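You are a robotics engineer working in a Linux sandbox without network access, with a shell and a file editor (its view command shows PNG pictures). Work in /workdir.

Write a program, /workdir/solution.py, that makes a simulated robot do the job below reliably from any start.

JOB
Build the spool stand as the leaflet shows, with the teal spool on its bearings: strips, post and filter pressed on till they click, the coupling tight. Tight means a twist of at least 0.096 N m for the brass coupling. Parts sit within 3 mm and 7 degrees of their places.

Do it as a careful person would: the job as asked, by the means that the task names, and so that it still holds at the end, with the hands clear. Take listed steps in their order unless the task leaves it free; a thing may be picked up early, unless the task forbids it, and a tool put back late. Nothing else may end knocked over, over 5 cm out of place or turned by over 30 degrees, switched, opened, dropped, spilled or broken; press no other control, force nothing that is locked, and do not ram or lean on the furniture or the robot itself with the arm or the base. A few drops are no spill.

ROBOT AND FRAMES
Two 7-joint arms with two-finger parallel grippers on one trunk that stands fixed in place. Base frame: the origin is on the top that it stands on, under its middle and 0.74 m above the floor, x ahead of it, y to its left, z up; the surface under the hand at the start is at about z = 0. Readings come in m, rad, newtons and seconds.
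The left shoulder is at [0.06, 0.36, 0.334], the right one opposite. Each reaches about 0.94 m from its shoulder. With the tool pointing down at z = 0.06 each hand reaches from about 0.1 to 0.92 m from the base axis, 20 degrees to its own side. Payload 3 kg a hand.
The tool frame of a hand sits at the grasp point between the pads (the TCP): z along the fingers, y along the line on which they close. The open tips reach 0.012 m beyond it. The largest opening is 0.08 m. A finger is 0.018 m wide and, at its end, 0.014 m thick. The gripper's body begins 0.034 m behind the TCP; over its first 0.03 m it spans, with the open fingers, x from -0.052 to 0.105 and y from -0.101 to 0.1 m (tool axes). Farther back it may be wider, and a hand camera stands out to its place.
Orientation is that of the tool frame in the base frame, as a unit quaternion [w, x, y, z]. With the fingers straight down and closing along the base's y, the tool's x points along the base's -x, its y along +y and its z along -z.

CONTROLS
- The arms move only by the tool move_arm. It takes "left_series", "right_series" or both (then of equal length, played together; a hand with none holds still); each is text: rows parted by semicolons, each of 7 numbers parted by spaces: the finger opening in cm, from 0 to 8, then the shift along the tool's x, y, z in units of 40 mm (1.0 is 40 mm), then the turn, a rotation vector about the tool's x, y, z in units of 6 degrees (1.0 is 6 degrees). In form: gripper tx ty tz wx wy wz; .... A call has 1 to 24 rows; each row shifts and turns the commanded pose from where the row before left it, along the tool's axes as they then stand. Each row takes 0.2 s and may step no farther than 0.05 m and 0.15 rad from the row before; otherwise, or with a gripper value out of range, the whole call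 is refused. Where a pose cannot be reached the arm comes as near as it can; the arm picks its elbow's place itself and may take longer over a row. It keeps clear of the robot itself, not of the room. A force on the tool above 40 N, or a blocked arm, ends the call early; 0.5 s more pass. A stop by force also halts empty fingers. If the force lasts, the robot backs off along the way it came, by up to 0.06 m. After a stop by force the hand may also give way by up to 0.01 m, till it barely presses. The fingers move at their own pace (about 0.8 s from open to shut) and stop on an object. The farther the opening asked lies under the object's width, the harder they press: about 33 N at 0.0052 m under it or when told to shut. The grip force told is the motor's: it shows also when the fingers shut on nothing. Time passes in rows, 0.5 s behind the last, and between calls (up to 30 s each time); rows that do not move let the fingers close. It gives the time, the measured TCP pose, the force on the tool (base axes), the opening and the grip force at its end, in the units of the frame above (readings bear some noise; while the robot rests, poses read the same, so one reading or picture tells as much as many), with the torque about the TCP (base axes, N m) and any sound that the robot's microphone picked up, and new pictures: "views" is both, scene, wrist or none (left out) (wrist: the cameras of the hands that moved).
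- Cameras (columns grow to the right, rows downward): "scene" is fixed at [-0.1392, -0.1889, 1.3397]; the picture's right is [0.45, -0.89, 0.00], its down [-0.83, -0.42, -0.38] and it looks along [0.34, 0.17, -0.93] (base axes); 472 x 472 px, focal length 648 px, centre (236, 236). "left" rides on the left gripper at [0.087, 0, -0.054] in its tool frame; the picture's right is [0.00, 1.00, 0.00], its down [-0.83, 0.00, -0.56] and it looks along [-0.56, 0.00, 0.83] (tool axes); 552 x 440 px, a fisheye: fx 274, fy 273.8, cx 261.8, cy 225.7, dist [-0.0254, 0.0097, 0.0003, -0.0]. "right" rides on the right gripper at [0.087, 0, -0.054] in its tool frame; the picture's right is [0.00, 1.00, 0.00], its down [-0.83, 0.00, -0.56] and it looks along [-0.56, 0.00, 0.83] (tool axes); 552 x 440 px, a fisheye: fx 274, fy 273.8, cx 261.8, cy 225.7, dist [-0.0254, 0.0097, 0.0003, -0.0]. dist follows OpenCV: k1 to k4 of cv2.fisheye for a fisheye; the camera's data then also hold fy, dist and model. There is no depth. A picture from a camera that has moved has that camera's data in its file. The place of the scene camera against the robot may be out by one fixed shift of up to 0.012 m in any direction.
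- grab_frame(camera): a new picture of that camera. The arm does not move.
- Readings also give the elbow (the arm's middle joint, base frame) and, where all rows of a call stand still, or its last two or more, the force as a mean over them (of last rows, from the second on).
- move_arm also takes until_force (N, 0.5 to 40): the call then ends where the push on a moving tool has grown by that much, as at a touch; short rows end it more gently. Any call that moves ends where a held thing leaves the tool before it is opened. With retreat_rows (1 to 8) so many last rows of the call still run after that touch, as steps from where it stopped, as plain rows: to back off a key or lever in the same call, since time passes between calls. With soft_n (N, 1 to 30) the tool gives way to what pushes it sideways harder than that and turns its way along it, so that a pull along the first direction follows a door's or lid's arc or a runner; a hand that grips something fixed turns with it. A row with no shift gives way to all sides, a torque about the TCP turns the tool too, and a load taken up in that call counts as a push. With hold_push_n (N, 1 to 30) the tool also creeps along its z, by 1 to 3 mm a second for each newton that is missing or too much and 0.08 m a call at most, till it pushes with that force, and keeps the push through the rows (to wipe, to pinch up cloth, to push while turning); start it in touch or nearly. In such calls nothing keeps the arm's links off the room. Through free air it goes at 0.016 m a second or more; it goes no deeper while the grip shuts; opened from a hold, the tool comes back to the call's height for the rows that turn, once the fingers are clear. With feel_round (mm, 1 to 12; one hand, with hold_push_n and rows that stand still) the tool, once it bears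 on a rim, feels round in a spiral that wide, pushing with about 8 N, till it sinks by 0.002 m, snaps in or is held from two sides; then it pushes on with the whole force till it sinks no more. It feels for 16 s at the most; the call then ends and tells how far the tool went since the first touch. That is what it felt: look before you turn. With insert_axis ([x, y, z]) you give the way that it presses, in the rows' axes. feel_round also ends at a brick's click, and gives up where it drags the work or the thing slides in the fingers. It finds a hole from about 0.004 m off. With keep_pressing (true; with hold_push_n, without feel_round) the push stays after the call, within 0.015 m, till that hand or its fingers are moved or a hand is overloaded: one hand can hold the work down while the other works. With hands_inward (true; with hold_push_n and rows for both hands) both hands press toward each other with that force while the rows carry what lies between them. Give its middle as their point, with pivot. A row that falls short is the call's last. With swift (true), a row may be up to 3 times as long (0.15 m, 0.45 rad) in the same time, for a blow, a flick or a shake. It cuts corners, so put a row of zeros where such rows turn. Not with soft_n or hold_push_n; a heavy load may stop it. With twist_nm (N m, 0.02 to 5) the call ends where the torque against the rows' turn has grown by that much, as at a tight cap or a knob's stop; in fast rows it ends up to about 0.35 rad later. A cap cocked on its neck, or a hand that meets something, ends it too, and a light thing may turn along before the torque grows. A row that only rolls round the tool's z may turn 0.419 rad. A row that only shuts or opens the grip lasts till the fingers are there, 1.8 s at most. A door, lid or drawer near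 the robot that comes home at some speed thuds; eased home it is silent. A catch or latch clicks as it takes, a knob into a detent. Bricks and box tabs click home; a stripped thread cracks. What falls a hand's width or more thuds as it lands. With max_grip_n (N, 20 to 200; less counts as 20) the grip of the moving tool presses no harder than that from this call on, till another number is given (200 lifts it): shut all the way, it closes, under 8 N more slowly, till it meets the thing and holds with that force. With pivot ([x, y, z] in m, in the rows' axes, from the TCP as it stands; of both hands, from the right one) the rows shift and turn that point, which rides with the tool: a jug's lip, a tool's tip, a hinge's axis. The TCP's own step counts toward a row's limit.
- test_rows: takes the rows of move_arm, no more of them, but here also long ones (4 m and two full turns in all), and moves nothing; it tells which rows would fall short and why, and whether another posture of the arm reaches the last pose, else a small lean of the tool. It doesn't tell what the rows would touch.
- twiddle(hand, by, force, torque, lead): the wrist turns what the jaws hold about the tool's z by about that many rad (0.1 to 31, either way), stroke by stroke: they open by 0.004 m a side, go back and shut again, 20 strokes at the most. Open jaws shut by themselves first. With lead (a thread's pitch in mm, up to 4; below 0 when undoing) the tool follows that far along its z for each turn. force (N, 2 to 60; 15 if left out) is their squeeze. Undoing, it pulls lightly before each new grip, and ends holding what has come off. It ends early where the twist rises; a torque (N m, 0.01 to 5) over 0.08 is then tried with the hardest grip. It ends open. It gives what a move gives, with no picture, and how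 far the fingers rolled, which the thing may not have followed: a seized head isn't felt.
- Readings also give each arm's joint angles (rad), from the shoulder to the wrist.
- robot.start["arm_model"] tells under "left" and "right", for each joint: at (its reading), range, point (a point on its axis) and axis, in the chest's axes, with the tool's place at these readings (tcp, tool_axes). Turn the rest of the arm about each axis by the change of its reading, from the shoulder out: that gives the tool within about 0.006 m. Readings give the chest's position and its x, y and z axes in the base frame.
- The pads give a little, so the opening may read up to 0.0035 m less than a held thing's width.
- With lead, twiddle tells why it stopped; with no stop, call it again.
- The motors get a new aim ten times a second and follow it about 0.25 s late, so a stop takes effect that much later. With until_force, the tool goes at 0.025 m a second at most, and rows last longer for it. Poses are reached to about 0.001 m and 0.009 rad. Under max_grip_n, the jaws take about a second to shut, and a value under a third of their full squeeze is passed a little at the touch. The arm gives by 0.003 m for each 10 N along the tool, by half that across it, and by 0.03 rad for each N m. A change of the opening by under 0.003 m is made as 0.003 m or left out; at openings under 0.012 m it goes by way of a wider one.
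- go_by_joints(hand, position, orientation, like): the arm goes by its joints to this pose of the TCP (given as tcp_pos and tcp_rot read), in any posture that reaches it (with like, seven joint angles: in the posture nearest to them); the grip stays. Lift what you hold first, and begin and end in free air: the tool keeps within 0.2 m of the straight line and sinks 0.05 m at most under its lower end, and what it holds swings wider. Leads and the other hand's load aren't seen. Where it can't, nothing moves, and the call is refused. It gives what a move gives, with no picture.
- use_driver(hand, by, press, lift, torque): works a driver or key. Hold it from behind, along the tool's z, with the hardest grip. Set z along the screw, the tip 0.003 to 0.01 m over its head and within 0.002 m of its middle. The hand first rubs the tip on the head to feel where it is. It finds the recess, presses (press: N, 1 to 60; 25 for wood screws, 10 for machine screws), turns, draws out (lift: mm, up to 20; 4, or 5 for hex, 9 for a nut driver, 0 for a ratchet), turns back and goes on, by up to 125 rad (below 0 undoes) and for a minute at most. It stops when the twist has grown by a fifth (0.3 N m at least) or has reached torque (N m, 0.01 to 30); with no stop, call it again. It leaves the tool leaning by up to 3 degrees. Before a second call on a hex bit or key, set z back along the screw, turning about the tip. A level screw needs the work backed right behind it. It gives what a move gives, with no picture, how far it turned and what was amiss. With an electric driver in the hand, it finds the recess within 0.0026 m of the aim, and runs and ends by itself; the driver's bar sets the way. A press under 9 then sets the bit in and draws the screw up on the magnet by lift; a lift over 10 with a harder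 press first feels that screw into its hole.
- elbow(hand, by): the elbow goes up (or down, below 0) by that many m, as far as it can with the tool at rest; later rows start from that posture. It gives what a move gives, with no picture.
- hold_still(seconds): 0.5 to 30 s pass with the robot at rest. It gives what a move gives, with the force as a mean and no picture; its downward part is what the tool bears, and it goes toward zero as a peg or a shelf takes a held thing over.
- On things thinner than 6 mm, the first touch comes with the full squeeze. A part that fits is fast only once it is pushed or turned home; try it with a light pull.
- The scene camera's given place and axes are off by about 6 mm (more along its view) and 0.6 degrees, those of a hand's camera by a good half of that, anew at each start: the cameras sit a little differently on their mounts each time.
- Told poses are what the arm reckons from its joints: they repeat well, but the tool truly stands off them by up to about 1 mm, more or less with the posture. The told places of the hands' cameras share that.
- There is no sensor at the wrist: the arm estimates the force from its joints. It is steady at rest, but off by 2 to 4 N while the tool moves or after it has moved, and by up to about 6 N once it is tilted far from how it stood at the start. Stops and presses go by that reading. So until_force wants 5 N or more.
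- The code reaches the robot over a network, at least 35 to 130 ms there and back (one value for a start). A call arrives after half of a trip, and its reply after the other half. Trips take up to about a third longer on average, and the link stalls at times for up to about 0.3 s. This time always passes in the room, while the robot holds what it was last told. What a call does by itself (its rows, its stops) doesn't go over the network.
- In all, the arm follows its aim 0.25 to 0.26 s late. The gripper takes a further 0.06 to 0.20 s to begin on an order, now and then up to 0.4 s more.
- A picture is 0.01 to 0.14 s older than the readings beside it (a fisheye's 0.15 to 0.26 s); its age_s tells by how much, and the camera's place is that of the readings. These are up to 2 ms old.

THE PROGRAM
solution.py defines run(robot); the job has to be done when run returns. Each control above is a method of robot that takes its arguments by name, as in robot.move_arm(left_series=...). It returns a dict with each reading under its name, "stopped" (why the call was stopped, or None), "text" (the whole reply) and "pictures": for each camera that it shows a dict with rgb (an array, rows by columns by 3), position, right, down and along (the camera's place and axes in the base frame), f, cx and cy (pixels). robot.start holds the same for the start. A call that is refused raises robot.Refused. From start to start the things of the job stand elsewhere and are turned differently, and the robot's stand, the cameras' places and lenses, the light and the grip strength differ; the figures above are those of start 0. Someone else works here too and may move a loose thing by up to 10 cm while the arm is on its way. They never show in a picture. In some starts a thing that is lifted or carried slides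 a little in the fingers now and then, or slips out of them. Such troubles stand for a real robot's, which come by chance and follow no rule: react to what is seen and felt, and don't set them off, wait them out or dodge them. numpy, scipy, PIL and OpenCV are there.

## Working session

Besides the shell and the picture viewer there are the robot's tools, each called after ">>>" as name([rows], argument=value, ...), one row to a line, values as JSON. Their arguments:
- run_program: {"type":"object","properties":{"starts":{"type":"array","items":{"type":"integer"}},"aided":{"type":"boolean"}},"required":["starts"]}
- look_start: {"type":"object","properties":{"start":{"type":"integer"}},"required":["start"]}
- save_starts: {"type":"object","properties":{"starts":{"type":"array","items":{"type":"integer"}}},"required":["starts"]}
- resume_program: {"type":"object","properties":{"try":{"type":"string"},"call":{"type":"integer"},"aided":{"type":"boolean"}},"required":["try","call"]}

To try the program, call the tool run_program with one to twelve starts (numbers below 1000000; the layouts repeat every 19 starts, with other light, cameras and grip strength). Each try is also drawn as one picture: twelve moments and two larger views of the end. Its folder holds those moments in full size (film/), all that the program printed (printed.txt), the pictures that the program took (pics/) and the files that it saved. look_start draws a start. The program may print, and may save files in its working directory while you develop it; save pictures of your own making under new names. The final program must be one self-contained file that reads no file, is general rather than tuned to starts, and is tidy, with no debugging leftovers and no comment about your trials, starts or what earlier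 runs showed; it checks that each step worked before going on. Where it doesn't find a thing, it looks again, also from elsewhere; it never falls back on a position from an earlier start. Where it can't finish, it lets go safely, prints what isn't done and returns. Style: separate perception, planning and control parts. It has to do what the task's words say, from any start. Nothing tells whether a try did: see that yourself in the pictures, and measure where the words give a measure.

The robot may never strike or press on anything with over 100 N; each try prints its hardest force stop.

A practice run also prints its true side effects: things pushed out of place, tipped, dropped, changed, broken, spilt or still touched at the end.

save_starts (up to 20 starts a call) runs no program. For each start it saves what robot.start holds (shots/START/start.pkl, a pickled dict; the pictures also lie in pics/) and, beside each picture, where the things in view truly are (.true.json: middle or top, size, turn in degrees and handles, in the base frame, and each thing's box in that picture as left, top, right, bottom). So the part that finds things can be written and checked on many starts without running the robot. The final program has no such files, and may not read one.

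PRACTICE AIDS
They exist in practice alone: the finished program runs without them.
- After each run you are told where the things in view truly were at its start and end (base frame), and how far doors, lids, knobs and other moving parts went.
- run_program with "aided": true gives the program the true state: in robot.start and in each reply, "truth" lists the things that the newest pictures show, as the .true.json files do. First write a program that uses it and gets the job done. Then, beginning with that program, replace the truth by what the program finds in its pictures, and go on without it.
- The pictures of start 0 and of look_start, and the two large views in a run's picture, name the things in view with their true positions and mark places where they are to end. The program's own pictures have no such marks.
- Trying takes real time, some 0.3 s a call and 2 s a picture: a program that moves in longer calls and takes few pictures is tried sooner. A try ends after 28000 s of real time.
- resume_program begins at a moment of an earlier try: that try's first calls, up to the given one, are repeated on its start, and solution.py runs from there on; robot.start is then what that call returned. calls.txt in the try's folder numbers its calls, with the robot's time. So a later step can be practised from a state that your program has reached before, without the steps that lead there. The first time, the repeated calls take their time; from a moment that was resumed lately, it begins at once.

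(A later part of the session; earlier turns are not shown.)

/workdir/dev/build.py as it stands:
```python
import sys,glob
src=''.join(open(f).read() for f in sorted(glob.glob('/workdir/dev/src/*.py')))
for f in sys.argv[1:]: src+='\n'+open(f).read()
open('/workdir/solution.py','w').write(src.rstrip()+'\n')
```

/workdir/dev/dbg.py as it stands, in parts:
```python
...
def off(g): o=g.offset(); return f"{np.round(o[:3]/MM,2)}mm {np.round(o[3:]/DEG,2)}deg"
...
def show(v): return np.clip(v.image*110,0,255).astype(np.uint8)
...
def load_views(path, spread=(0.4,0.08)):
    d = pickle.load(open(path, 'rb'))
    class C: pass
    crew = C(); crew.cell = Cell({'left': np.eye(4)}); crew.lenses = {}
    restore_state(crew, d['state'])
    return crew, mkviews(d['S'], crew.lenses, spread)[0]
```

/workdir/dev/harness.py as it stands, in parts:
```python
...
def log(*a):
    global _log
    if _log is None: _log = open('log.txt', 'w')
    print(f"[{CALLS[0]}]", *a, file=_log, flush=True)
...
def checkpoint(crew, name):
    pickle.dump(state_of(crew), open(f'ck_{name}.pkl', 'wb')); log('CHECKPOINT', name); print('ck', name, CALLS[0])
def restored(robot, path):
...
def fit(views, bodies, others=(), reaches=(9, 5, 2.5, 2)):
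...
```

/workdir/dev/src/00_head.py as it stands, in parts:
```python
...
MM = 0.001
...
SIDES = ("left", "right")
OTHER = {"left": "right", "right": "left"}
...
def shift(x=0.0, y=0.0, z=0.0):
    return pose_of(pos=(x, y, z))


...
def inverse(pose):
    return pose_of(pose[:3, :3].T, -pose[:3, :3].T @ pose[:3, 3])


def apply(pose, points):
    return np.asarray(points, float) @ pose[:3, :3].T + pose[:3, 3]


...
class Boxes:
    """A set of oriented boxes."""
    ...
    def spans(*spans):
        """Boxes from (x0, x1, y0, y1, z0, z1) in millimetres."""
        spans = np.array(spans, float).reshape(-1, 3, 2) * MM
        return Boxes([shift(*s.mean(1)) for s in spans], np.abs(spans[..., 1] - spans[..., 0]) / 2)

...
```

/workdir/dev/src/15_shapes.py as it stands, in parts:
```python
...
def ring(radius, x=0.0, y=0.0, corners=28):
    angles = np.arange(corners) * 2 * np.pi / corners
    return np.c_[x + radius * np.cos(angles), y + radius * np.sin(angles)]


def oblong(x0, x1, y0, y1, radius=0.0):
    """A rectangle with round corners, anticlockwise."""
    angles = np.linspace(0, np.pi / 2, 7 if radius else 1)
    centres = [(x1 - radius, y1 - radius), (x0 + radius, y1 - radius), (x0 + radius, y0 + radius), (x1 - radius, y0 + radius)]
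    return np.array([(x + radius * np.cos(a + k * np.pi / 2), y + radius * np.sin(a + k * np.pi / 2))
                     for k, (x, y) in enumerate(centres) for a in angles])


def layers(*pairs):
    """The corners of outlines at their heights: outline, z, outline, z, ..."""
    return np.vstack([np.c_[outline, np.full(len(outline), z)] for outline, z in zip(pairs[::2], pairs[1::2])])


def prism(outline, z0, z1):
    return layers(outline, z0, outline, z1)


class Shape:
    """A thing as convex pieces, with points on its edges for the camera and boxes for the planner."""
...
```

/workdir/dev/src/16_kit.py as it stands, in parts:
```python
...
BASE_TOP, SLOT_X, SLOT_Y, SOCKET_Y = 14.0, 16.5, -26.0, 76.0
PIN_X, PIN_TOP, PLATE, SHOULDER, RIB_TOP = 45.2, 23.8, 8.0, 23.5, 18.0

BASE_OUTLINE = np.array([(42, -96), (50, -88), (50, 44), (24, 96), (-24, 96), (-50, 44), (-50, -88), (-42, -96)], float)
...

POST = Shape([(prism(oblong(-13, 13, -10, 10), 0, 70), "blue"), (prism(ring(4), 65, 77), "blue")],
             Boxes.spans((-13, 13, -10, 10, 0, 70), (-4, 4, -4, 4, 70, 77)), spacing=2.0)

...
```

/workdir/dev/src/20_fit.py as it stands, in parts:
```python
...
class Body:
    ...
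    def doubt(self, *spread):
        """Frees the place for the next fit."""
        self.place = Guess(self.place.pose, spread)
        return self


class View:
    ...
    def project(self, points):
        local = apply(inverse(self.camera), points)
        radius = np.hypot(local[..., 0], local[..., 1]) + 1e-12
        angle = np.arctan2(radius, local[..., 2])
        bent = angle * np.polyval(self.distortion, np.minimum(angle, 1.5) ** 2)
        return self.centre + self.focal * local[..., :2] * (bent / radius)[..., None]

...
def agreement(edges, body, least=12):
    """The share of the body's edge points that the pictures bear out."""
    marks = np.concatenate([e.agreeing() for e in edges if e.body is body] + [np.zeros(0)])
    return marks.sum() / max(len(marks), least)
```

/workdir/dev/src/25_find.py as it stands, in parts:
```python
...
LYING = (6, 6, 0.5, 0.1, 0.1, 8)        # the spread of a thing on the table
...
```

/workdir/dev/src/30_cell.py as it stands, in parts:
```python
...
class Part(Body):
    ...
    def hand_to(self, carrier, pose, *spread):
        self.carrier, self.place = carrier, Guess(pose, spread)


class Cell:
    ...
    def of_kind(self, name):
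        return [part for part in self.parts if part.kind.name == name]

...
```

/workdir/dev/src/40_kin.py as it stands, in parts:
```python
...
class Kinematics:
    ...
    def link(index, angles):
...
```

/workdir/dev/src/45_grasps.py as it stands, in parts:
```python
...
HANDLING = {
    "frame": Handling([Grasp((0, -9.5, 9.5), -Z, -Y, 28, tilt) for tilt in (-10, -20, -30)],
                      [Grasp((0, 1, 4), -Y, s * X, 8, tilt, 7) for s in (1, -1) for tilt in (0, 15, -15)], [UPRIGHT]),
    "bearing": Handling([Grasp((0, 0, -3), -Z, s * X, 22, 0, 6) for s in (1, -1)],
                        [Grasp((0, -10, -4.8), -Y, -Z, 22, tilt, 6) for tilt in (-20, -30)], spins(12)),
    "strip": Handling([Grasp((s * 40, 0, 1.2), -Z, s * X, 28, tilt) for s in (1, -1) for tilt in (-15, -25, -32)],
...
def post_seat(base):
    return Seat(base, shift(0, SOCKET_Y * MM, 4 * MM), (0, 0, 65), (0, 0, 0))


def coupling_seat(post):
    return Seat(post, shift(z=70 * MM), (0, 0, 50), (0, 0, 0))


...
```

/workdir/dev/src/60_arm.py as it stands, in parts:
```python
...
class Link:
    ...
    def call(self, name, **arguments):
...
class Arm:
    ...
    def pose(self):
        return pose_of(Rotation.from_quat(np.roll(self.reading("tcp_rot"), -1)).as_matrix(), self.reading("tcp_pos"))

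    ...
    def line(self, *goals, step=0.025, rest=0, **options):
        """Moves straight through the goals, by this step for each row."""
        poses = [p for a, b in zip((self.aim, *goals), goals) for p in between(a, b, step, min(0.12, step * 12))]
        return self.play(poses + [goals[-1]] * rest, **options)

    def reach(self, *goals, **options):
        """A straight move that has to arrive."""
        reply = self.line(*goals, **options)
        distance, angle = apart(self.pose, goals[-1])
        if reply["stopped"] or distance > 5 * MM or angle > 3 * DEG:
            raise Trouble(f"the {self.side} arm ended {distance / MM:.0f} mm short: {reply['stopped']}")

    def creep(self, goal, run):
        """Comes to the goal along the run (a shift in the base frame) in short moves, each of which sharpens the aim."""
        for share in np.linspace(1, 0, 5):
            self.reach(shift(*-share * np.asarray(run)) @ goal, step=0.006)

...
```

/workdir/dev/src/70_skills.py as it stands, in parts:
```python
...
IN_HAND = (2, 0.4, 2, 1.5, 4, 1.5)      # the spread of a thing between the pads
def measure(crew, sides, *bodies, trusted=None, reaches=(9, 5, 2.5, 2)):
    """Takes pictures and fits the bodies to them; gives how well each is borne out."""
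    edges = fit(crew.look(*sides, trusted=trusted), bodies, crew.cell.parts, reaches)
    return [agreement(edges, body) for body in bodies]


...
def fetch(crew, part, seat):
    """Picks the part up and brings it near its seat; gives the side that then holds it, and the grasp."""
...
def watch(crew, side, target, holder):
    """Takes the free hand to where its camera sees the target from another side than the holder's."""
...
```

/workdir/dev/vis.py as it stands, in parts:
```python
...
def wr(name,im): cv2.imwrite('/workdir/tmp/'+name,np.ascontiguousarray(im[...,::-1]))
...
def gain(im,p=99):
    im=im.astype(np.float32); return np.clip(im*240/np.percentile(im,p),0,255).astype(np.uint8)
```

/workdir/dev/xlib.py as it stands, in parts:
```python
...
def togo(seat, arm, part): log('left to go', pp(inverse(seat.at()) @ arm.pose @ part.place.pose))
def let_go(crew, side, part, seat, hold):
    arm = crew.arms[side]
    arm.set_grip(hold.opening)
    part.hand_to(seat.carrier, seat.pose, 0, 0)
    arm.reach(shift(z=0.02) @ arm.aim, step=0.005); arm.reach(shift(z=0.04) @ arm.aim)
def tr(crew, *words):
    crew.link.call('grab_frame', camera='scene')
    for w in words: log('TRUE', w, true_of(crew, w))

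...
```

```bash
cd /workdir; cat dev/harness.py dev/xlib.py dev/x_strip.py; echo ------; cat dev/x2.py; echo -----; cat dev/x1.py; cat dev/last.sh
```

```text
# ---- dev harness ----
import pickle, time, os, traceback
np.set_printoptions(precision=3, suppress=True, linewidth=170)
_log = None
CALLS = [0]
def log(*a):
    global _log
    if _log is None: _log = open('log.txt', 'w')
    print(f"[{CALLS[0]}]", *a, file=_log, flush=True)
exec(open('/workdir/dev/dbg.py').read())
_call = Link.call
def _logged(self, name, **kw):
    try:
        r = _call(self, name, **kw)
    except Trouble as t:
        log('REFUSED', name, t, {k: np.round(v, 3) if isinstance(v, list) else v for k, v in kw.items()}, [np.round(self.readings[s + '_joint angles'], 2) for s in SIDES]); raise
    CALLS[0] += 1
    if name not in ('grab_frame', 'hold_still'):
        sd = kw.get('hand') or ('left' if 'left_series' in kw else 'right')
        extra = [l for l in r['text'].split('\n') if l and not l.startswith(('left_', 'right_', 'clock', 'chest', 'truth')) and 'joints allow' not in l]
        opts = {k: v for k, v in kw.items() if k not in ('left_series', 'right_series', 'position', 'orientation', 'like', 'hand')}
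        miss = np.abs(np.array(r[sd + '_joint angles']) - kw['like']).max() if 'like' in kw else 0
        log(f"  t={r['clock']:.1f}", name[:4], sd[0], np.round(np.array(r[sd + '_tcp_pos']) / MM, 1), 'F', np.round(r[sd + '_wrist_force'], 1), f"w{r[sd + '_gripper_width'] / MM:.1f} g{r[sd + '_grasp_force']:.0f}", opts or '', f"miss{miss:.2f}" if miss > 0.1 else '', r['stopped'] or '', *extra)
    return r
Link.call = _logged
_look = Crew.look
def _looked(self, *sides, **kw):
    V = _look(self, *sides, **kw)
    for v in V:
        v.tag = f"{CALLS[0]:04d}_{v.side}"
    return V
Crew.look = _looked
_View = View.__init__
def _vinit(self, picture, *a):
    _View(self, picture, *a); self.picture = picture
View.__init__ = _vinit
def dump_views(name, V, crew):
    pickle.dump(dict(S=[dict(pic=v.picture, side=v.side, tools={s: t.prior for s, t in v.tools.items()}, openings=v.openings) for v in V], state=state_of(crew)), open(name + '.pkl', 'wb'))
def save_im(name, im): cv2.imwrite(name + '.png', np.ascontiguousarray(im[..., ::-1]))
def state_of(crew):
    c = crew.cell
    return dict(le=c.left_edge, fe=c.far_edge, fx=(c.fixtures.poses, c.fixtures.halves), calls=CALLS[0], rng=pickle.dumps(crew.rng),
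                parts=[(p.kind.name, c.parts.index(p.carrier) if isinstance(p.carrier, Body) else p.carrier, p.place.pose, p.place.spread) for p in c.parts],
                lenses={s: (l.pose, l.spread) for s, l in crew.lenses.items()}, arms={s: (a.aim, a.grip) for s, a in crew.arms.items()},
                readings={k: v for k, v in crew.link.readings.items() if k not in ('pictures', 'truth')})
def checkpoint(crew, name):
    pickle.dump(state_of(crew), open(f'ck_{name}.pkl', 'wb')); log('CHECKPOINT', name); print('ck', name, CALLS[0])
def restored(robot, path):
    d = pickle.load(open(path, 'rb'))
    robot_start = dict(d['readings']); robot_start.update(robot.start)
    class R:
        start = robot_start
        def __getattr__(self, k): return getattr(robot, k)
    crew = Crew(R()); restore_state(crew, d); CALLS[0] = d['calls']
    for s, (aim, grip) in d['arms'].items(): crew.arms[s].aim, crew.arms[s].grip = aim, grip
    return crew
def guarded(body):
    def run(robot):
        box = {}
        try:
            body(robot, box)
        except Exception as e:
            log(traceback.format_exc()); print('failed:', e)
            if 'crew' in box: checkpoint(box['crew'], 'fail')
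    return run
_fit = fit
SAVE_FITS = [True]
def fit(views, bodies, others=(), reaches=(9, 5, 2.5, 2)):
    edges = _fit(views, bodies, others, reaches)
    import inspect
    who = [f.function for f in inspect.stack()[1:4]]
    if SAVE_FITS[0] and 'find' not in who and 'find_leaflet' not in who and len(views) <= 4 and all(hasattr(v, 'tag') for v in views):
        os.makedirs('fits', exist_ok=True)
        for v in views:
            try: save_im('fits/' + v.tag, draw(v, edges, 560))
            except Exception as e: log('draw', e)
        pickle.dump(dict(S=[dict(pic=v.picture, side=v.side, tools={s: t.prior for s, t in v.tools.items()}, openings=v.openings) for v in views], state=state_of(CREW[0])), open('fits/' + views[-1].tag + '.pkl', 'wb'))
        for b in bodies: log('   fit', getattr(getattr(b, 'kind', None), 'name', '?'), f"{agreement(edges, b):.2f}", f"n{sum(len(e.index) for e in edges if e.body is b)}", off(b.place))
        if len(views) > 1: log('   tools', *[s[0] + off(t) for s, t in views[-1].tools.items() if t.spread.max() > 1e-6])
    return edges
CREW = [None]
_Crew = Crew.__init__
def _cinit(self, robot):
    _Crew(self, robot); CREW[0] = self
Crew.__init__ = _cinit
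def true_of(crew, word):
    return [(t['centre'], t['yaw'], t['tilt']) for t in crew.link.readings.get('truth', []) if word in t['name']]
def align(crew, side, part, seat, offset, bodies, sides=None, first=True):
    arm = crew.arms[side]
    goal = seat.at(offset) @ inverse(part.place.pose)
    arm.reach(goal, step=0.012)
    part.doubt(.5, .2, .5, 1, 2, 1); bodies[0].doubt(*(LYING if first else (.3, .3, .3, .05, .05, .1)))
    for b in bodies[1:]: b.place.spread = Guess(b.place.pose, (.2, .2, .1, .2, 1.5, .2)).spread
    return measure(crew, sides or [side], part, *bodies, trusted=side)
def togo(seat, arm, part): log('left to go', pp(inverse(seat.at()) @ arm.pose @ part.place.pose))
def let_go(crew, side, part, seat, hold):
    arm = crew.arms[side]
    arm.set_grip(hold.opening)
    part.hand_to(seat.carrier, seat.pose, 0, 0)
    arm.reach(shift(z=0.02) @ arm.aim, step=0.005); arm.reach(shift(z=0.04) @ arm.aim)
def tr(crew, *words):
    crew.link.call('grab_frame', camera='scene')
    for w in words: log('TRUE', w, true_of(crew, w))

def put_bearing(crew, side, part, seat, hold, base, F):
    arm = crew.arms[side]; n = seat.carrier.pose()[:3, 2]
    at = lambda x, y, z: seat.at((x * MM, y * MM, z * MM)) @ inverse(part.place.pose)
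    for f, s in zip(F, (1, -1)): f.place.prior = frame_seat(base, s).pose
    for k in range(4):
        align(crew, side, part, seat, (0, 0.03, 0.019), [base, *F])
        before = base.pose()
        arm.reach(at(0, 0, 22), step=0.01); arm.line_up(at(0, 0, 15.8), -0.008 * n); togo(seat, arm, part)
        arm.advance(-0.0065 * n, 0.001); togo(seat, arm, part)
        pin = apply(seat.at(), (0, 0, 0))
        measure(crew, [side], base.doubt(3, 3, .1, .02, .02, 2), *F, trusted=side, reaches=(15, 9, 5, 2.5))
        moved = (pin - apply(seat.at(), (0, 0, 0))) @ n
        log('RESULT pushed', moved / MM)
        if moved < 2.5 * MM:
            arm.advance(-n * ((arm.pose @ part.place.pose)[:3, 3] - seat.at()[:3, 3]) @ np.outer(n, n) * -1 if False else -n * (((arm.pose @ part.place.pose)[:3, 3] - seat.at()[:3, 3]) @ n + 0.001), 0.002)
            togo(seat, arm, part)
            return let_go(crew, side, part, seat, hold)
        arm.advance(0.012 * n); arm.reach(shift(z=0.03) @ arm.aim)
    raise Trouble('bearing')
def peek(crew, holder, part, cam):
    """cam: camera pose in the part's frame."""
    class G: pass
    a, b = G(), G(); a.pose = inverse(part.place.pose); b.pose = cam @ inverse(LENS)
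    o = OTHER[holder]
    plan = plan_handover({holder: crew.clearance(holder), o: crew.clearance(o)}, holder, a, b, np.array([0.36, 0, 0.26]), crew.rng, 3)
    if not plan: return log('no peek')
    crew.travel(holder, plan[2], run_in=(0, 0, 0)); crew.travel(o, plan[3], make_way=False, run_in=(0, 0, 0))
    crew.arms[o].reach(plan[1] @ b.pose)
    measure(crew, SIDES, part.doubt(*IN_HAND), trusted=holder)
    crew.arms[o].reach(plan[1] @ b.pose @ shift(z=-0.06))
def relook(crew, side, part, base, F, wide=False):
    for f, s in zip(F, (1, -1)):
        keep = f.place.pose; f.hand_to(base, shift(s * 0.0008, 0, 0.001) @ frame_seat(base, s).pose @ turn(x=1.3 * DEG), 1, .5, .7, .5, 2, .7); f.place.pose = keep
    return measure(crew, SIDES, part.doubt(.5, .2, .5, 1, 1, 1), base.doubt(*(LYING if wide else (1, 1, .3, .05, .05, .5))), *F, trusted=side)
def dither(arm, a, b, cycles, radius, u, v, rows=5):
    N = cycles * rows
    P = [shift(*radius * min(1, (k + 1) / rows, (N - 1 - k) / 3) * (np.cos(2 * np.pi * k / rows) * u + np.sin(2 * np.pi * k / rows) * v)) @ blend(a, b, (k + 1) / N) for k in range(N)]
    return arm.play(P)
def s_hold(e,c,lean,x=22): return Grasp((e*x,7.5,4.5),-Y,c*e*X,9,-c*lean,7)
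def s_pinch(e,c,lean):
    g=Grasp((0,0,-3),-Y,-c*e*X,27,-c*lean,14); g.pose[:3,3]=np.array((-e*43,2,-3))*MM; g.pose=g.pose@shift(z=-0.003); return g
def s_hold(e,c,lean,x=42): return Grasp((e*x,6.5,4.5),-Y,c*e*X,9,-c*(lean+6.5),7)
def raised(e,deg=6.5): return shift(-e*PIN_X*MM)@turn(z=e*deg*DEG)@shift(e*PIN_X*MM)
@guarded
def run(robot, box):
    crew = box['crew'] = restored(robot, '/workdir/runs/022_start15/ck_spicked.pkl'); CALLS[0] = 453
    cell = crew.cell; base = cell.of_kind('base')[0]; F = cell.of_kind('frame'); frame = F[0]
    for f, s in zip(F, (1, -1)): f.hand_to(base, frame_seat(base, s).pose, 0, 0)
    part = cell.held_by('left'); side = 'right'; arm = crew.arms[side]; other = crew.arms['left']
    home = strip_seat(F[0]); e = 1
    seat = Seat(frame, home.pose @ raised(e), *home.way / MM)
    tool = inverse(part.place.pose)
    sym = [s for s in spins(2) if (s @ tool)[0, 3] * e < 0][0]
    hold, pinch = s_hold(e, 1, 0), s_pinch(e, 1, 30)
    part.hand_to('left', inverse(sym @ tool), *IN_HAND)
    pick = Grasp((0, 0, 0), -Z, X, 28); pick.pose = sym @ tool
    hand_over(crew, 'left', part, pick, hold)
    HANDLING['strip'].symmetries = [UPRIGHT]
    bring(crew, side, part, seat)
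    at = lambda y, z: seat.at((0, y * MM, z * MM)) @ inverse(part.place.pose)
    measure(crew, [side], base.doubt(*LYING), trusted=side)
    arm.reach(at(20, 14), step=0.012); measure(crew, [side], base.doubt(*LYING), trusted=side)
    arm.reach(at(0, 12), step=0.012)
    other.set_grip(pinch.opening)
    T = home.at() @ shift(z=0.004) @ pinch.pose
    cl = crew.clearance('left', without=[*F, *cell.of_kind('bearing')]).beside(crew.clearance(side), arm.joints)
    plan = plan_line(cl, [T @ shift(z=-0.05), T])
    crew.travel('left', plan[1], make_way=False, run_in=-0.06 * T[:3, 2])
    other.reach(T @ shift(z=-0.035))
    relook(crew, side, part, base, F)
    checkpoint(crew, 'watched')
    finish(crew, e, hold, pinch)
def finish(crew, e, hold, pinch):
    cell = crew.cell; base = cell.of_kind('base')[0]; F = cell.of_kind('frame'); frame = F[0]
    part = cell.held_by('right'); side = 'right'; arm = crew.arms[side]; other = crew.arms['left']
    seat = strip_seat(frame)
    upright = frame_seat(base, 1).pose
    def state(tag):
        views = crew.look(*SIDES, trusted=side)
        fit(views, [base.doubt(*LYING)], cell.parts, (20, 12, 6))
        fit(views, [part.doubt(1, 1, 1, 2, 2, 2), base, *[f.doubt(1, .5, .7, .5, 2, .7) for f in F]], cell.parts)
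        rel = inverse(seat.at()) @ part.pose(views[0].tools); fp = inverse(upright) @ frame.place.pose
        log('RES', tag, 'held', apply(rel, (e * .045, 0, 0)) / MM, 'far', apply(rel, (-e * .045, 0, 0)) / MM, 'roll %.1f' % (rotvec(rel)[0] / DEG), 'frame', pp(fp))
        return views
    views = state('pre')
    fix = views[0].tools['left'].pose @ inverse(other.pose)
    fp = inverse(upright) @ frame.place.pose; lean = rotvec(fp)[0] / DEG
    tip = apply(fp, (0, 0, PIN_TOP * MM))
    level = base.pose() @ upright @ shift(tip[0], tip[1] + 0.276 * MM * (lean - 0.3), RIB_TOP * MM)
    at = lambda z: level @ shift(z=z * MM) @ raised(e) @ inverse(part.place.pose)
    arm.creep(at(6.5), -0.004 * level[:3, 2])
    T = inverse(fix) @ level @ shift(z=0.004) @ pinch.pose
    other.reach(T @ shift(z=-0.03)); other.reach(T, step=0.004, until_force=8)
    other.set_grip(0, 20)
    base.place.pose = base.place.pose @ shift(0.003)
    state('pinched'); checkpoint(crew, 'pinched')
    part.hand_to(frame, inverse(frame.pose()) @ arm.pose @ part.place.pose, 1, 1)
    arm.set_grip(0.013)
    arm.reach(shift(z=0.012) @ arm.aim, step=0.004)
    state('opened')
    U = base.pose() @ upright
    G = lambda y, z: U @ Grasp((e * 32, y, z), -Y, e * X, 9).pose
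    arm.reach(G(27, 15)); arm.line(G(12, 15), step=0.002, until_force=6)
    part.place.pose = seat.pose @ shift(z=0.002)
    state('down')
    arm.reach(G(22, 15), step=0.005); arm.set_grip(0.041)
    state('up')
    arm.reach(G(22, 17)); arm.reach(G(-3, 17), step=0.004, until_force=8)
    arm.set_grip(0)
    state('hard'); checkpoint(crew, 'hard')
------
@guarded
def run(robot, box):
    crew = box['crew'] = restored(robot, '/workdir/runs/048_start15/ck_fail.pkl')
    finish(crew, 1, None, None)
def finish(crew, e, hold, pinch):
    cell = crew.cell; base = cell.of_kind('base')[0]; F = cell.of_kind('frame'); frame = F[0]
    part = [p for p in cell.of_kind('strip') if p.carrier is frame][0]; side = 'right'; arm = crew.arms[side]; other = crew.arms['left']
    seat = strip_seat(frame)
    upright = frame_seat(base, 1).pose
    def state(tag):
        views = crew.look(*SIDES, trusted=side)
        fit(views, [base.doubt(*LYING)], cell.parts, (20, 12, 6))
        fit(views, [part.doubt(1, 1, 1, 2, 2, 2), base, *[f.doubt(1, .5, .7, .5, 2, .7) for f in F]], cell.parts)
        rel = inverse(seat.at()) @ part.pose(views[0].tools); fp = inverse(upright) @ frame.place.pose
        log('RES', tag, 'held', apply(rel, (e * .045, 0, 0)) / MM, 'far', apply(rel, (-e * .045, 0, 0)) / MM, 'roll %.1f' % (rotvec(rel)[0] / DEG), 'frame', pp(fp))
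        return views
    U = base.pose() @ upright
    G = lambda y, z: U @ Grasp((e * 38, y, z), -Y, e * X, 9, -12).pose
    arm.reach(G(27, 15)); arm.line(G(12, 15), step=0.002, until_force=6)
    part.place.pose = seat.pose @ shift(z=0.002)
    state('down')
    arm.reach(G(22, 15), step=0.005); arm.set_grip(0.041)
    state('up')
    arm.reach(G(22, 17)); arm.reach(G(-3, 17), step=0.004, until_force=8)
    arm.set_grip(0)
    state('hard'); checkpoint(crew, 'hard')
-----
@guarded
def run(robot, box):
    crew = box['crew'] = restored(robot, '/workdir/runs/049_start15/ck_hard.pkl')
    cell = crew.cell; base = cell.of_kind('base')[0]; F = cell.of_kind('frame')
    for s, a in crew.arms.items(): a.set_grip(0.036)
    for s, a in crew.arms.items(): a.reach(a.aim @ shift(z=-0.03), step=0.006); a.reach(a.aim @ shift(z=-0.04))
    for f, s in zip(F, (1, -1)): f.hand_to(base, frame_seat(base, s).pose, 0, 0)
    [p for p in cell.of_kind('strip') if p.carrier is F[0]][0].hand_to(F[0], strip_seat(F[0]).pose, 0, 0)
    part = cell.of_kind('post')[0]; seat = post_seat(base)
    side, hold = fetch(crew, part, seat); arm = crew.arms[side]
    checkpoint(crew, 'post_near')
    at = lambda z: seat.at((0, 0, z * MM)) @ inverse(part.place.pose)
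    measure(crew, [side], part.doubt(*IN_HAND), base.doubt(*LYING), trusted=side)
    arm.reach(at(25)); measure(crew, [side], part.doubt(.5, .2, .5, 1, 1, 1), base.doubt(*LYING), trusted=side)
    log('watch', watch(crew, OTHER[side], seat.at((0, 0, 0.03))[:3, 3], side))
    measure(crew, SIDES, part.doubt(.5, .2, .5, 1, 1, 1), base.doubt(*LYING), trusted=side)
    arm.creep(at(12), (0, 0, -0.008)); togo(seat, arm, part)
    checkpoint(crew, 'post_over')
    arm.line(at(-3), step=0.002, until_force=6); togo(seat, arm, part)
    arm.line(at(-12), step=0.002, until_force=30); togo(seat, arm, part)
    measure(crew, SIDES, part.doubt(.5, .2, 3, 1, 1, 1), base.doubt(*LYING), trusted=side); togo(seat, arm, part)
    checkpoint(crew, 'post_in')
#!/bin/bash
# last.sh [from call] : log of the newest run
d=$(ls -d /workdir/runs/* | tail -1); echo $d
awk -v n=${1:-0} '/^\[[0-9]+\]/{c=substr($1,2)+0} c>=n' $d/log.txt | grep -v '^ *[~^]*$' | cut -c1-${2:-220}
```

```bash
cd /workdir; cat > dev/x1.py <<'EOF'
@guarded
def run(robot, box):
    crew = box['crew'] = restored(robot, '/workdir/runs/050_start15/ck_post_in.pkl')
    cell = crew.cell; base = cell.of_kind('base')[0]; F = cell.of_kind('frame')
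    post = cell.of_kind('post')[0]
    let_go(crew, 'left', post, post_seat(base), HANDLING['post'].holds[0])
    part = cell.of_kind('coupling')[0]; seat = coupling_seat(post)
    side, hold = fetch(crew, part, seat); arm = crew.arms[side]
    checkpoint(crew, 'cp_near')
    at = lambda z: seat.at((0, 0, z * MM)) @ inverse(part.place.pose)
    measure(crew, [side], part.doubt(*IN_HAND), base.doubt(*LYING), post.doubt(.3, .3, .5, .5, .5, .5), trusted=side)
    arm.reach(at(22)); measure(crew, [side], part.doubt(.5, .2, .5, 1, 1, 1), base.doubt(*LYING), post, trusted=side)
    log('watch', watch(crew, OTHER[side], seat.at((0, 0, 0.01))[:3, 3], side))
    measure(crew, SIDES, part.doubt(.5, .2, .5, 1, 1, 1), base.doubt(*LYING), post, trusted=side)
    checkpoint(crew, 'cp_watched')
    tr(crew, 'post', 'coupling')
EOF
python3 dev/build.py dev/harness.py dev/xlib.py dev/x1.py; cat dev/fits.py; cat dev/dbg.py | head -60
```

```text
# fits.py call call ... : montage of the newest run's fit overlays -> tmp/a.png
import sys,glob,cv2,os
sys.path.insert(0,'/workdir/dev')
from vis import *
d=os.environ.get('RUN') and glob.glob('/workdir/runs/'+os.environ['RUN']+'*')[0] or sorted(glob.glob('/workdir/runs/*'))[-1]
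S=int(os.environ.get('S',460))
ims=[]
for a in sys.argv[1:]:
    lo,hi=(a.split('-')*2)[:2]
    for f in sorted(glob.glob(d+'/fits/*.png')):
        if int(lo)<=int(os.path.basename(f)[:4])<=int(hi):
            im=cv2.imread(f)[...,::-1]; k=S/max(im.shape[:2]); im=cv2.resize(im,None,fx=k,fy=k,interpolation=cv2.INTER_AREA)
            im=gain(im,99.5) if im.max()<200 else im
            im=np.ascontiguousarray(im); cv2.putText(im,os.path.basename(f)[:6],(3,14),0,0.5,(255,255,255),1); ims.append(im)
wr('a.png',grid(ims,min(len(ims),int(os.environ.get('N',3)))))
def told_lens(pic, tool):
    return inverse(tool) @ pose_of(np.stack([pic['right'],pic['down'],pic['along']],1), pic['position'])
def draw(view, edges, zoom=2, box=None, pad=25):
    im=np.clip(view.image*110,0,255).astype(np.uint8)
    es=[e for e in edges if e.view is view]
    if box is None and es:
        P=np.vstack([view.project(e.points()) for e in es]); lo=np.maximum(P.min(0)-pad,0).astype(int); hi=np.minimum(P.max(0)+pad,view.size).astype(int)
    elif box is None: lo,hi=np.zeros(2,int),view.size
    else: lo,hi=np.array(box[:2]),np.array(box[2:])
    if zoom>20: zoom=zoom/max(hi-lo)
    im=cv2.resize(im[lo[1]:hi[1],lo[0]:hi[0]],None,fx=zoom,fy=zoom,interpolation=cv2.INTER_CUBIC)
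    for e in es:
        P=view.project(e.points()); ok=e.agreeing()
        for p,f,o,c in zip(P,e.found,ok,e.contrast):
            a=((p-lo+.5)*zoom-.5); b=((f-lo+.5)*zoom-.5)
            if c>MIN_CONTRAST: cv2.line(im,tuple((a*16).astype(int)),tuple((b*16).astype(int)),(255,255,0),1,cv2.LINE_AA,4)
            cv2.circle(im,tuple((a*16).astype(int)),18,(0,255,0) if o else (255,0,0),-1,cv2.LINE_AA,4)
    return im
def pp(T): return f"[{T[0,3]/MM:7.2f} {T[1,3]/MM:7.2f} {T[2,3]/MM:7.2f}] r{np.round(rotvec(T)/DEG,2)}"
def off(g): o=g.offset(); return f"{np.round(o[:3]/MM,2)}mm {np.round(o[3:]/DEG,2)}deg"
def mkviews(S, lens=None, spread=(0.4,0.08)):
    lens=lens or {s:Guess(LENS,(5,0.6)) for s in SIDES}
    return [View(s['pic'],s['side'],lens[s['side']],{k:Guess(T,spread) for k,T in s['tools'].items()},s['openings']) for s in S],lens
def show(v): return np.clip(v.image*110,0,255).astype(np.uint8)
def cell_of(i):
    d=pickle.load(open('/workdir/data/cells.pkl','rb'))[i]
    c=Cell({'left':np.eye(4)}); c.left_edge,c.far_edge,c.fixtures=d['le'],d['fe'],Boxes(*d['fx']); c.parts=[Part(KINDS[k],T) for k,T in d['parts']]
    return c
def restore_state(crew, d):
    c = crew.cell
    if 'rng' in d: crew.rng = pickle.loads(d['rng'])
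    c.left_edge, c.far_edge, c.fixtures = d['le'], d['fe'], Boxes(*d['fx'])
    c.parts = [Part(KINDS[k], T) for k, _, T, _ in d['parts']]
    for p, (_, car, T, sp) in zip(c.parts, d['parts']):
        p.carrier = c.parts[car] if isinstance(car, int) else car; p.place.spread = sp
    for s, (T, sp) in d['lenses'].items(): crew.lenses[s] = Guess(T, (0, 0)); crew.lenses[s].spread = sp
def load_views(path, spread=(0.4,0.08)):
    d = pickle.load(open(path, 'rb'))
    class C: pass
    crew = C(); crew.cell = Cell({'left': np.eye(4)}); crew.lenses = {}
    restore_state(crew, d['state'])
    return crew, mkviews(d['S'], crew.lenses, spread)[0]
```

>>> resume_program(try="050_start15", call=612, aided=true)

```text
start 15: the program ran to its end; ended at 824 s after 70 calls; force stops 0; side effects: rs coupling is still touched; picture: runs/051_start15/film.png
truly, at the start (base frame, m): white stand base middle [0.246, 0.004, 0.007], turned 96.0 degrees; blue side frame middle [0.435, -0.091, 0.012], turned -44.0 degrees; blue side frame middle [0.308, 0.157, 0.012], turned -87.0 degrees; ball bearing middle [0.189, -0.129, 0.015], turned -73.0 degrees; ball bearing middle [0.229, -0.117, 0.015], turned -73.0 degrees; ball bearing middle [0.27, -0.105, 0.015], turned -73.0 degrees; ball bearing middle [0.31, -0.093, 0.015], turned -73.0 degrees; teal filament spool middle [0.333, -0.261, 0.084], turned -10.0 degrees; yellow cover strip middle [0.381, 0.131, 0.005], turned -88.0 degrees; yellow cover strip middle [0.467, 0.1, 0.005], turned -76.0 degrees; blue guide post middle [0.238, 0.302, 0.01], turned -96.0 degrees; brass coupling middle [0.461, 0.241, 0.009], turned 46.0 degrees; pink dust filter middle [0.23, 0.144, 0.011], turned 8.0 degrees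; leaflet middle [0.62, -0.055, 0.133], turned -91.0 degrees; blue radio module middle [0.425, -0.395, 0.007], turned -90.0 degrees; green motor driver middle [0.415, -0.45, 0.011], turned -90.0 degrees
truly, at the end (base frame, m): white stand base middle [0.246, 0.009, 0.007], turned 98.0 degrees; blue side frame middle [0.276, -0.012, 0.027], turned 8.0 degrees; blue side frame middle [0.269, 0.038, 0.027], turned -172.0 degrees; ball bearing middle [0.321, -0.011, 0.037], turned -177.0 degrees; ball bearing middle [0.232, -0.022, 0.037], turned -177.0 degrees; ball bearing middle [0.224, 0.035, 0.037], turned 2.0 degrees; ball bearing middle [0.313, 0.048, 0.037], turned -173.0 degrees; teal filament spool middle [0.333, -0.261, 0.084], turned -10.0 degrees; yellow cover strip middle [0.267, 0.049, 0.037], turned -172.0 degrees; yellow cover strip middle [0.467, 0.1, 0.005], turned -76.0 degrees; blue guide post middle [0.171, -0.001, 0.042], turned 99.0 degrees; brass coupling middle [0.171, -0.001, 0.107], turned -112.0 degrees; pink dust filter middle [0.23, 0.144, 0.011], turned 8.0 degrees; grey bearing holder middle [0.249, -0.111, 0.008], turned -73.0 degrees; grey spool chock middle [0.333, -0.261, 0.011], turned -100.0 degrees; leaflet middle [0.62, -0.055, 0.133], turned -91.0 degrees
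ck cp_near 670
ck cp_watched 681
```

```bash
cd /workdir; dev/last.sh 612 150 | grep -v 'go_b\| move ' ; N=3 S=420 python3 dev/fits.py 655-690
```

```text
/workdir/runs/051_start15
[631]    fit coupling 0.89 n80 [-0.16 -0.76 -0.01]mm [ 0.   -0.    0.54]deg
[634]    fit coupling 0.86 n70 [ 0.15 -0.01 -0.18]mm [-0.   -0.    0.69]deg
[640]    fit coupling 0.89 n37 [-0.65 -0.01 -0.31]mm [0.05 0.45 0.63]deg
[651]    fit coupling 0.85 n94 [ 0.45 -0.12 -0.19]mm [ 0.26 -0.56  0.36]deg
[651]    tools r[-0.24 -0.58  0.11]mm [ 0. -0. -0.]deg
[655]    fit coupling 0.89 n91 [ 0.13 -0.01 -0.02]mm [-0.16  0.65 -0.21]deg
[655]    tools r[-0.37 -0.01  0.27]mm [ 0. -0.  0.]deg
[663]    fit coupling 0.96 n92 [0.66 0.04 0.27]mm [ 0.78 -0.72  0.18]deg
[663]    tools r[-1.   -0.29  0.99]mm [0.01 0.   0.01]deg
[670] CHECKPOINT cp_near
[672]    fit coupling 0.81 n47 [-1.04  0.06  0.71]mm [-0.09 -1.01 -0.02]deg
[672]    fit base 0.92 n122 [-0.    0.18 -0.09]mm [-0.01  0.01 -0.17]deg
[672]    fit post 0.68 n80 [ 0.01 -0.15 -0.07]mm [ 0.3   0.23 -0.08]deg
[675]    fit coupling 0.94 n47 [ 0.05 -0.03 -0.02]mm [-0.08 -0.06 -0.04]deg
[675]    fit base 0.95 n110 [-0.18  0.08  0.19]mm [-0.01  0.01  0.19]deg
[675]    fit post 0.77 n71 [-0.06 -0.29 -0.01]mm [ 0.59 -0.03 -0.13]deg
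[678] watch True
[681]    fit coupling 0.94 n99 [ 0.   -0.04  0.07]mm [-0.12  0.19  0.15]deg
[681]    fit base 0.95 n224 [-0.07  0.03  0.17]mm [-0.01  0.03 -0.06]deg
[681]    fit post 0.78 n163 [-0.05 -0.25  0.03]mm [ 0.48 -0.04 -0.21]deg
[681]    tools r[-0.03 -0.19  0.03]mm [-0.11  0.01 -0.03]deg
[681] CHECKPOINT cp_watched
[682] TRUE post [([0.171, -0.001, 0.042], 99.0, 0)]
[682] TRUE coupling [([0.171, -0.001, 0.107], -112.0, 1)]
```

View /workdir/tmp/a.png

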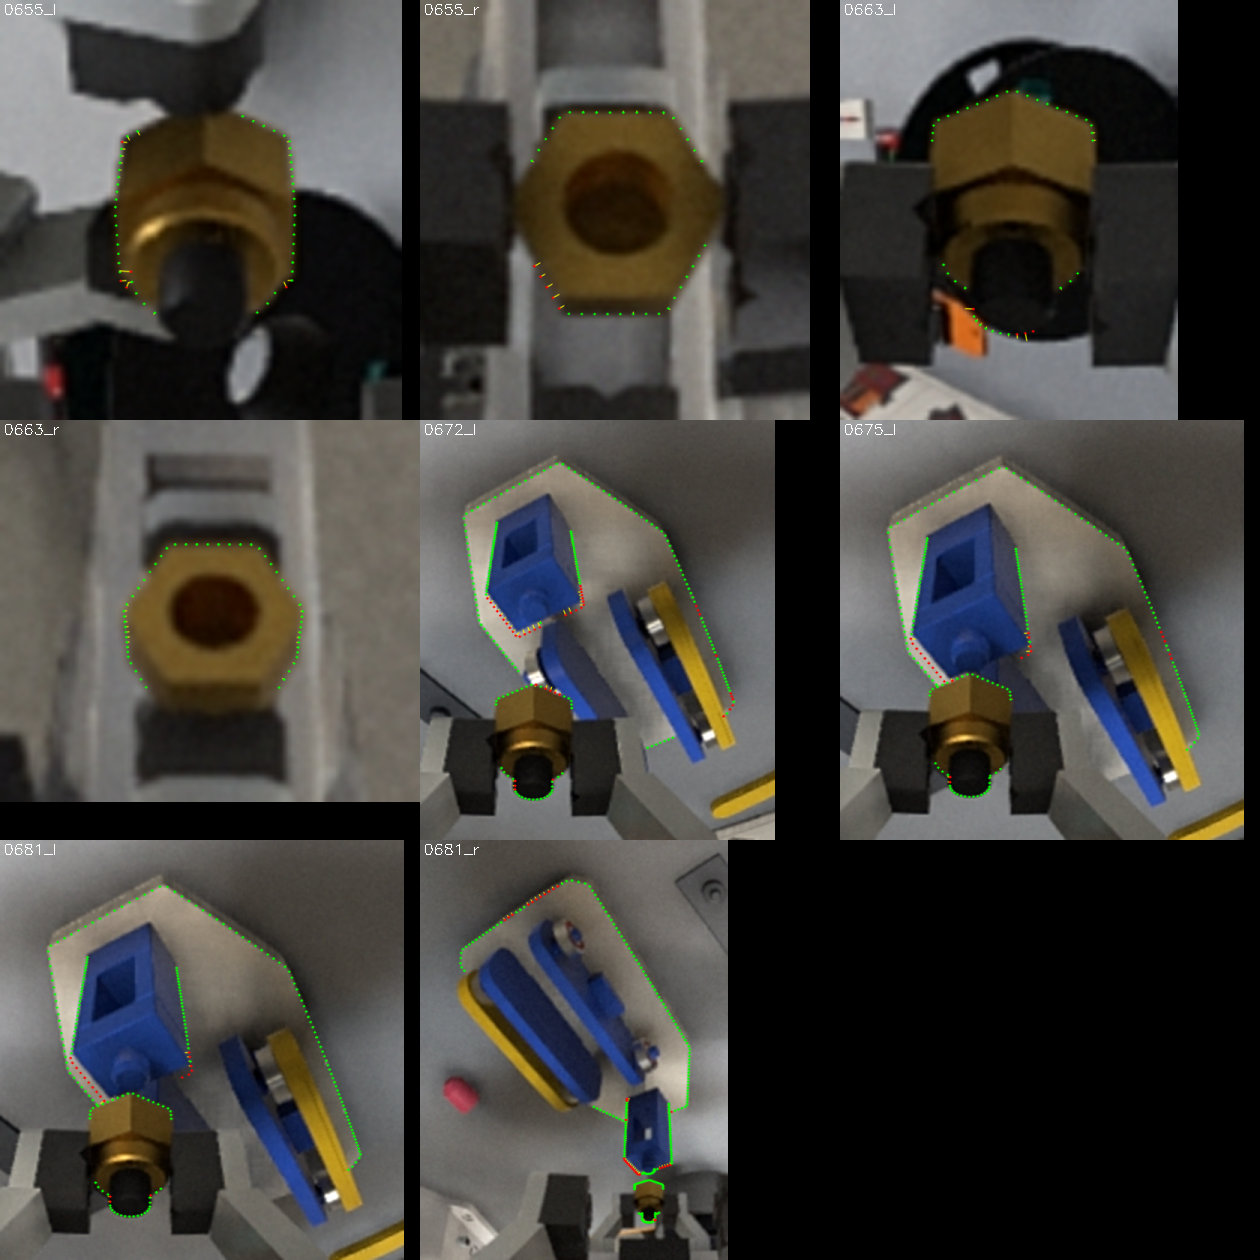

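```bash
cd /workdir; cat dev/load.py; ls runs/050_start15/fits runs/051_start15/fits; cat > dev/t1.py <<'EOF'
exec(open('dev/load.py').read())
import glob
fs=['runs/051_start15/fits/0681_right.pkl','runs/051_start15/fits/0675_left.pkl','runs/051_start15/fits/0672_left.pkl']
for body_h in (64,65,66,67,68):
  for top in (76,77,78):
    sh=Shape([(prism(oblong(-13, 13, -10, 10), 0, body_h), "blue"), (prism(ring(4), 60, top), "blue")], POST.boxes, spacing=1.0)
    out=[]
    for f in fs[:1]:
        crew,V=load_views(f); c=crew.cell; base=c.of_kind('base')[0]; post=c.of_kind('post')[0]
        post.shape=sh; post.hand_to(base,shift(0,0.076,0.0035),.3,.3,.01,.5,.5,.5); base.doubt(*LYING)
        E=fit(V,[base,post],c.parts)
        out.append((round(agreement(E,post),2),off(post.place)))
    print(body_h,top,out)
crew,V=load_views(fs[0]); 
ims=[]
for v in V:
    post=crew.cell.of_kind('post')[0]; p=v.project(apply(post.pose(),(0,0,0.07))).astype(int); r=45
    im=show(v)[p[1]-r:p[1]+r,p[0]-r:p[0]+r]; ims.append(cv2.resize(im,None,fx=6,fy=6,interpolation=cv2.INTER_CUBIC))
wr('a.png',gain(np.hstack(ims),99.5))
EOF
python3 dev/t1.py
```

```text
import glob,pickle,json,time,sys
sys.path.insert(0,'/workdir/dev')
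for _f in sorted(glob.glob('/workdir/dev/src/*.py')): exec(compile(open(_f).read(),_f,'exec'))
np.set_printoptions(precision=3,suppress=True,linewidth=170)
from vis import wr,grid,gain
def start(i): return pickle.load(open(f'/workdir/shots/{i}/start.pkl','rb'))
def truth(i):
    out=[]
    for c in ('scene','left','right'):
        for t in json.load(open(f'/workdir/shots/{i}/pics/000_{c}.true.json'))['things']:
            if not any(o['name']==t['name'] and o['centre']==t['centre'] for o in out): out.append(t)
    return out
exec(open('/workdir/dev/dbg.py').read())
def offline(path):
    d=pickle.load(open(path,'rb'))
    class R: start=d['readings']
    crew=Crew(R()); restore_state(crew,d)
    for s,(aim,grip) in d['arms'].items(): crew.arms[s].aim,crew.arms[s].grip=aim,grip
    return crew
runs/050_start15/fits:
0550_right.pkl
0550_right.png
0553_right.pkl
0553_right.png
0559_right.pkl
0559_right.png
0573_left.png
0573_right.pkl
0573_right.png
0577_left.png
0577_right.pkl
0577_right.png
0585_left.png
0585_right.pkl
0585_right.png
0590_left.pkl
0590_left.png
0593_left.pkl
0593_left.png
0602_left.png
0602_right.pkl
0602_right.png
0612_left.png
0612_right.pkl
0612_right.png

runs/051_start15/fits:
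0631_right.pkl
0631_right.png
0634_right.pkl
0634_right.png
0640_right.pkl
0640_right.png
0651_left.png
0651_right.pkl
0651_right.png
0655_left.png
0655_right.pkl
0655_right.png
0663_left.png
0663_right.pkl
0663_right.png
0672_left.pkl
0672_left.png
0675_left.pkl
0675_left.png
0681_left.png
0681_right.pkl
0681_right.png
64 76 [(np.float64(0.62), '[-0.09 -0.34  0.  ]mm [ 0.6  -0.07 -0.38]deg')]
64 77 [(np.float64(0.68), '[-0.08 -0.33  0.  ]mm [ 0.5  -0.04 -0.41]deg')]
64 78 [(np.float64(0.67), '[-0.08 -0.37 -0.  ]mm [ 0.67 -0.17 -0.37]deg')]
65 76 [(np.float64(0.75), '[-0.17 -0.43  0.  ]mm [ 0.97 -0.49 -0.33]deg')]
65 77 [(np.float64(0.82), '[-0.19 -0.41  0.  ]mm [ 0.86 -0.46 -0.36]deg')]
65 78 [(np.float64(0.81), '[-0.16 -0.46  0.  ]mm [ 0.98 -0.56 -0.27]deg')]
66 76 [(np.float64(0.83), '[-0.12 -0.34  0.  ]mm [ 0.58 -0.17 -0.34]deg')]
66 77 [(np.float64(0.83), '[-0.1  -0.37  0.  ]mm [ 0.62 -0.21 -0.31]deg')]
66 78 [(np.float64(0.8), '[-0.09 -0.41  0.  ]mm [ 0.76 -0.31 -0.22]deg')]
67 76 [(np.float64(0.94), '[-0.08 -0.25  0.  ]mm [ 0.26  0.01 -0.19]deg')]
67 77 [(np.float64(0.92), '[-0.07 -0.29  0.  ]mm [ 0.35 -0.01 -0.19]deg')]
67 78 [(np.float64(0.84), '[-0.06 -0.32  0.  ]mm [ 0.52 -0.04 -0.2 ]deg')]
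68 76 [(np.float64(0.91), '[-0.07 -0.21 -0.  ]mm [ 0.25  0.19 -0.36]deg')]
68 77 [(np.float64(0.95), '[-0.07 -0.21 -0.  ]mm [ 0.2   0.18 -0.35]deg')]
68 78 [(np.float64(0.94), '[-0.07 -0.24 -0.  ]mm [ 0.33  0.15 -0.36]deg')]
```

View /workdir/tmp/a.png

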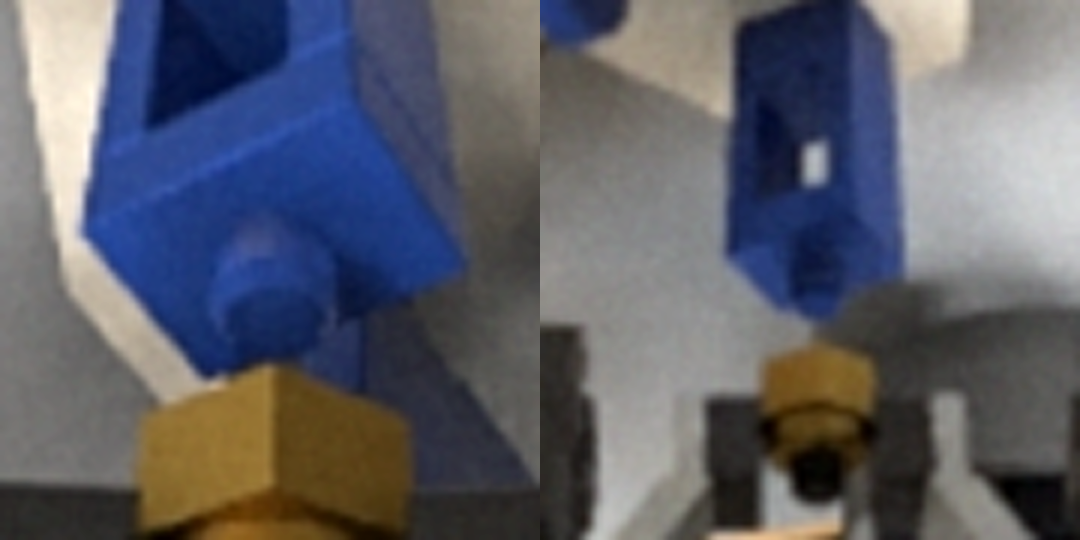

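```bash
cd /workdir; python3 - <<'EOF'
import re
p='dev/src/16_kit.py'; s=open(p).read()
s=s.replace('''POST = Shape([(prism(oblong(-13, 13, -10, 10), 0, 70), "blue"), (prism(ring(4), 65, 77), "blue")],
             Boxes.spans((-13, 13, -10, 10, 0, 70), (-4, 4, -4, 4, 70, 77)), spacing=2.0)''','''POST = Shape([(prism(oblong(-13, 13, -10, 10), 0, POST_TOP), "blue"), (layers(ring(4), 60, ring(4), 75.5, ring(3), 77), "blue")],
             Boxes.spans((-13, 13, -10, 10, 0, POST_TOP), (-4, 4, -4, 4, POST_TOP, 77)), spacing=2.0)''')
s=s.replace("PIN_X, PIN_TOP, PLATE, SHOULDER, RIB_TOP = 45.2, 23.8, 8.0, 23.5, 18.0","PIN_X, PIN_TOP, PLATE, SHOULDER, RIB_TOP = 45.2, 23.8, 8.0, 23.5, 18.0\nPOST_TOP = 67.8")
open(p,'w').write(s)
p='dev/src/45_grasps.py'; s=open(p).read()
s=s.replace("shift(z=70 * MM), (0, 0, 50)","shift(z=POST_TOP * MM), (0, 0, 50)").replace("SOCKET_Y * MM, 4 * MM)","SOCKET_Y * MM, 3.5 * MM)")
open(p,'w').write(s)
EOF
grep -n "POST" dev/src/*.py | head
cat > dev/x1.py <<'EOF'
@guarded
def run(robot, box):
    crew = box['crew'] = restored(robot, '/workdir/runs/051_start15/ck_cp_watched.pkl')
    cell = crew.cell; base = cell.of_kind('base')[0]; F = cell.of_kind('frame')
    post = cell.of_kind('post')[0]; post.hand_to(base, post_seat(base).pose, .2, .2, .2, .3, .3, .3)
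    part = cell.of_kind('coupling')[0]; seat = coupling_seat(post); side = 'left'; arm = crew.arms[side]
    at = lambda z: seat.at((0, 0, z * MM)) @ inverse(part.place.pose)
    measure(crew, SIDES, part.doubt(.5, .2, .5, 1, 1, 1), base.doubt(*LYING), post, trusted=side)
    arm.creep(at(11), (0, 0, -0.008)); togo(seat, arm, part)
    arm.line(at(-2), step=0.002, until_force=6); togo(seat, arm, part)
    checkpoint(crew, 'cp_on')
    tr(crew, 'coupling', 'base')
    for k in range(4):
        r = crew.link.call('twiddle', hand=side, by=6.0, force=20, torque=0.13, lead=1.5)
        log(r['text'][-600:].replace('\n', ' | ')) if k == 0 else None
        togo(seat, arm, part); tr(crew, 'coupling', 'base')
        if 'twist' in r['text']: break
    measure(crew, SIDES, base.doubt(*LYING), post, trusted=side)
    checkpoint(crew, 'cp_tw')
EOF
python3 dev/build.py dev/harness.py dev/xlib.py dev/x1.py
```

```text
dev/src/16_kit.py:6:POST_TOP = 67.8
dev/src/16_kit.py:26:POST = Shape([(prism(oblong(-13, 13, -10, 10), 0, POST_TOP), "blue"), (layers(ring(4), 60, ring(4), 75.5, ring(3), 77), "blue")],
dev/src/16_kit.py:27:             Boxes.spans((-13, 13, -10, 10, 0, POST_TOP), (-4, 4, -4, 4, POST_TOP, 77)), spacing=2.0)
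dev/src/16_kit.py:61:    Kind("post", POST, "blue", ON_SIDE),
dev/src/45_grasps.py:179:    return Seat(post, shift(z=POST_TOP * MM), (0, 0, 50), (0, 0, 0))
```

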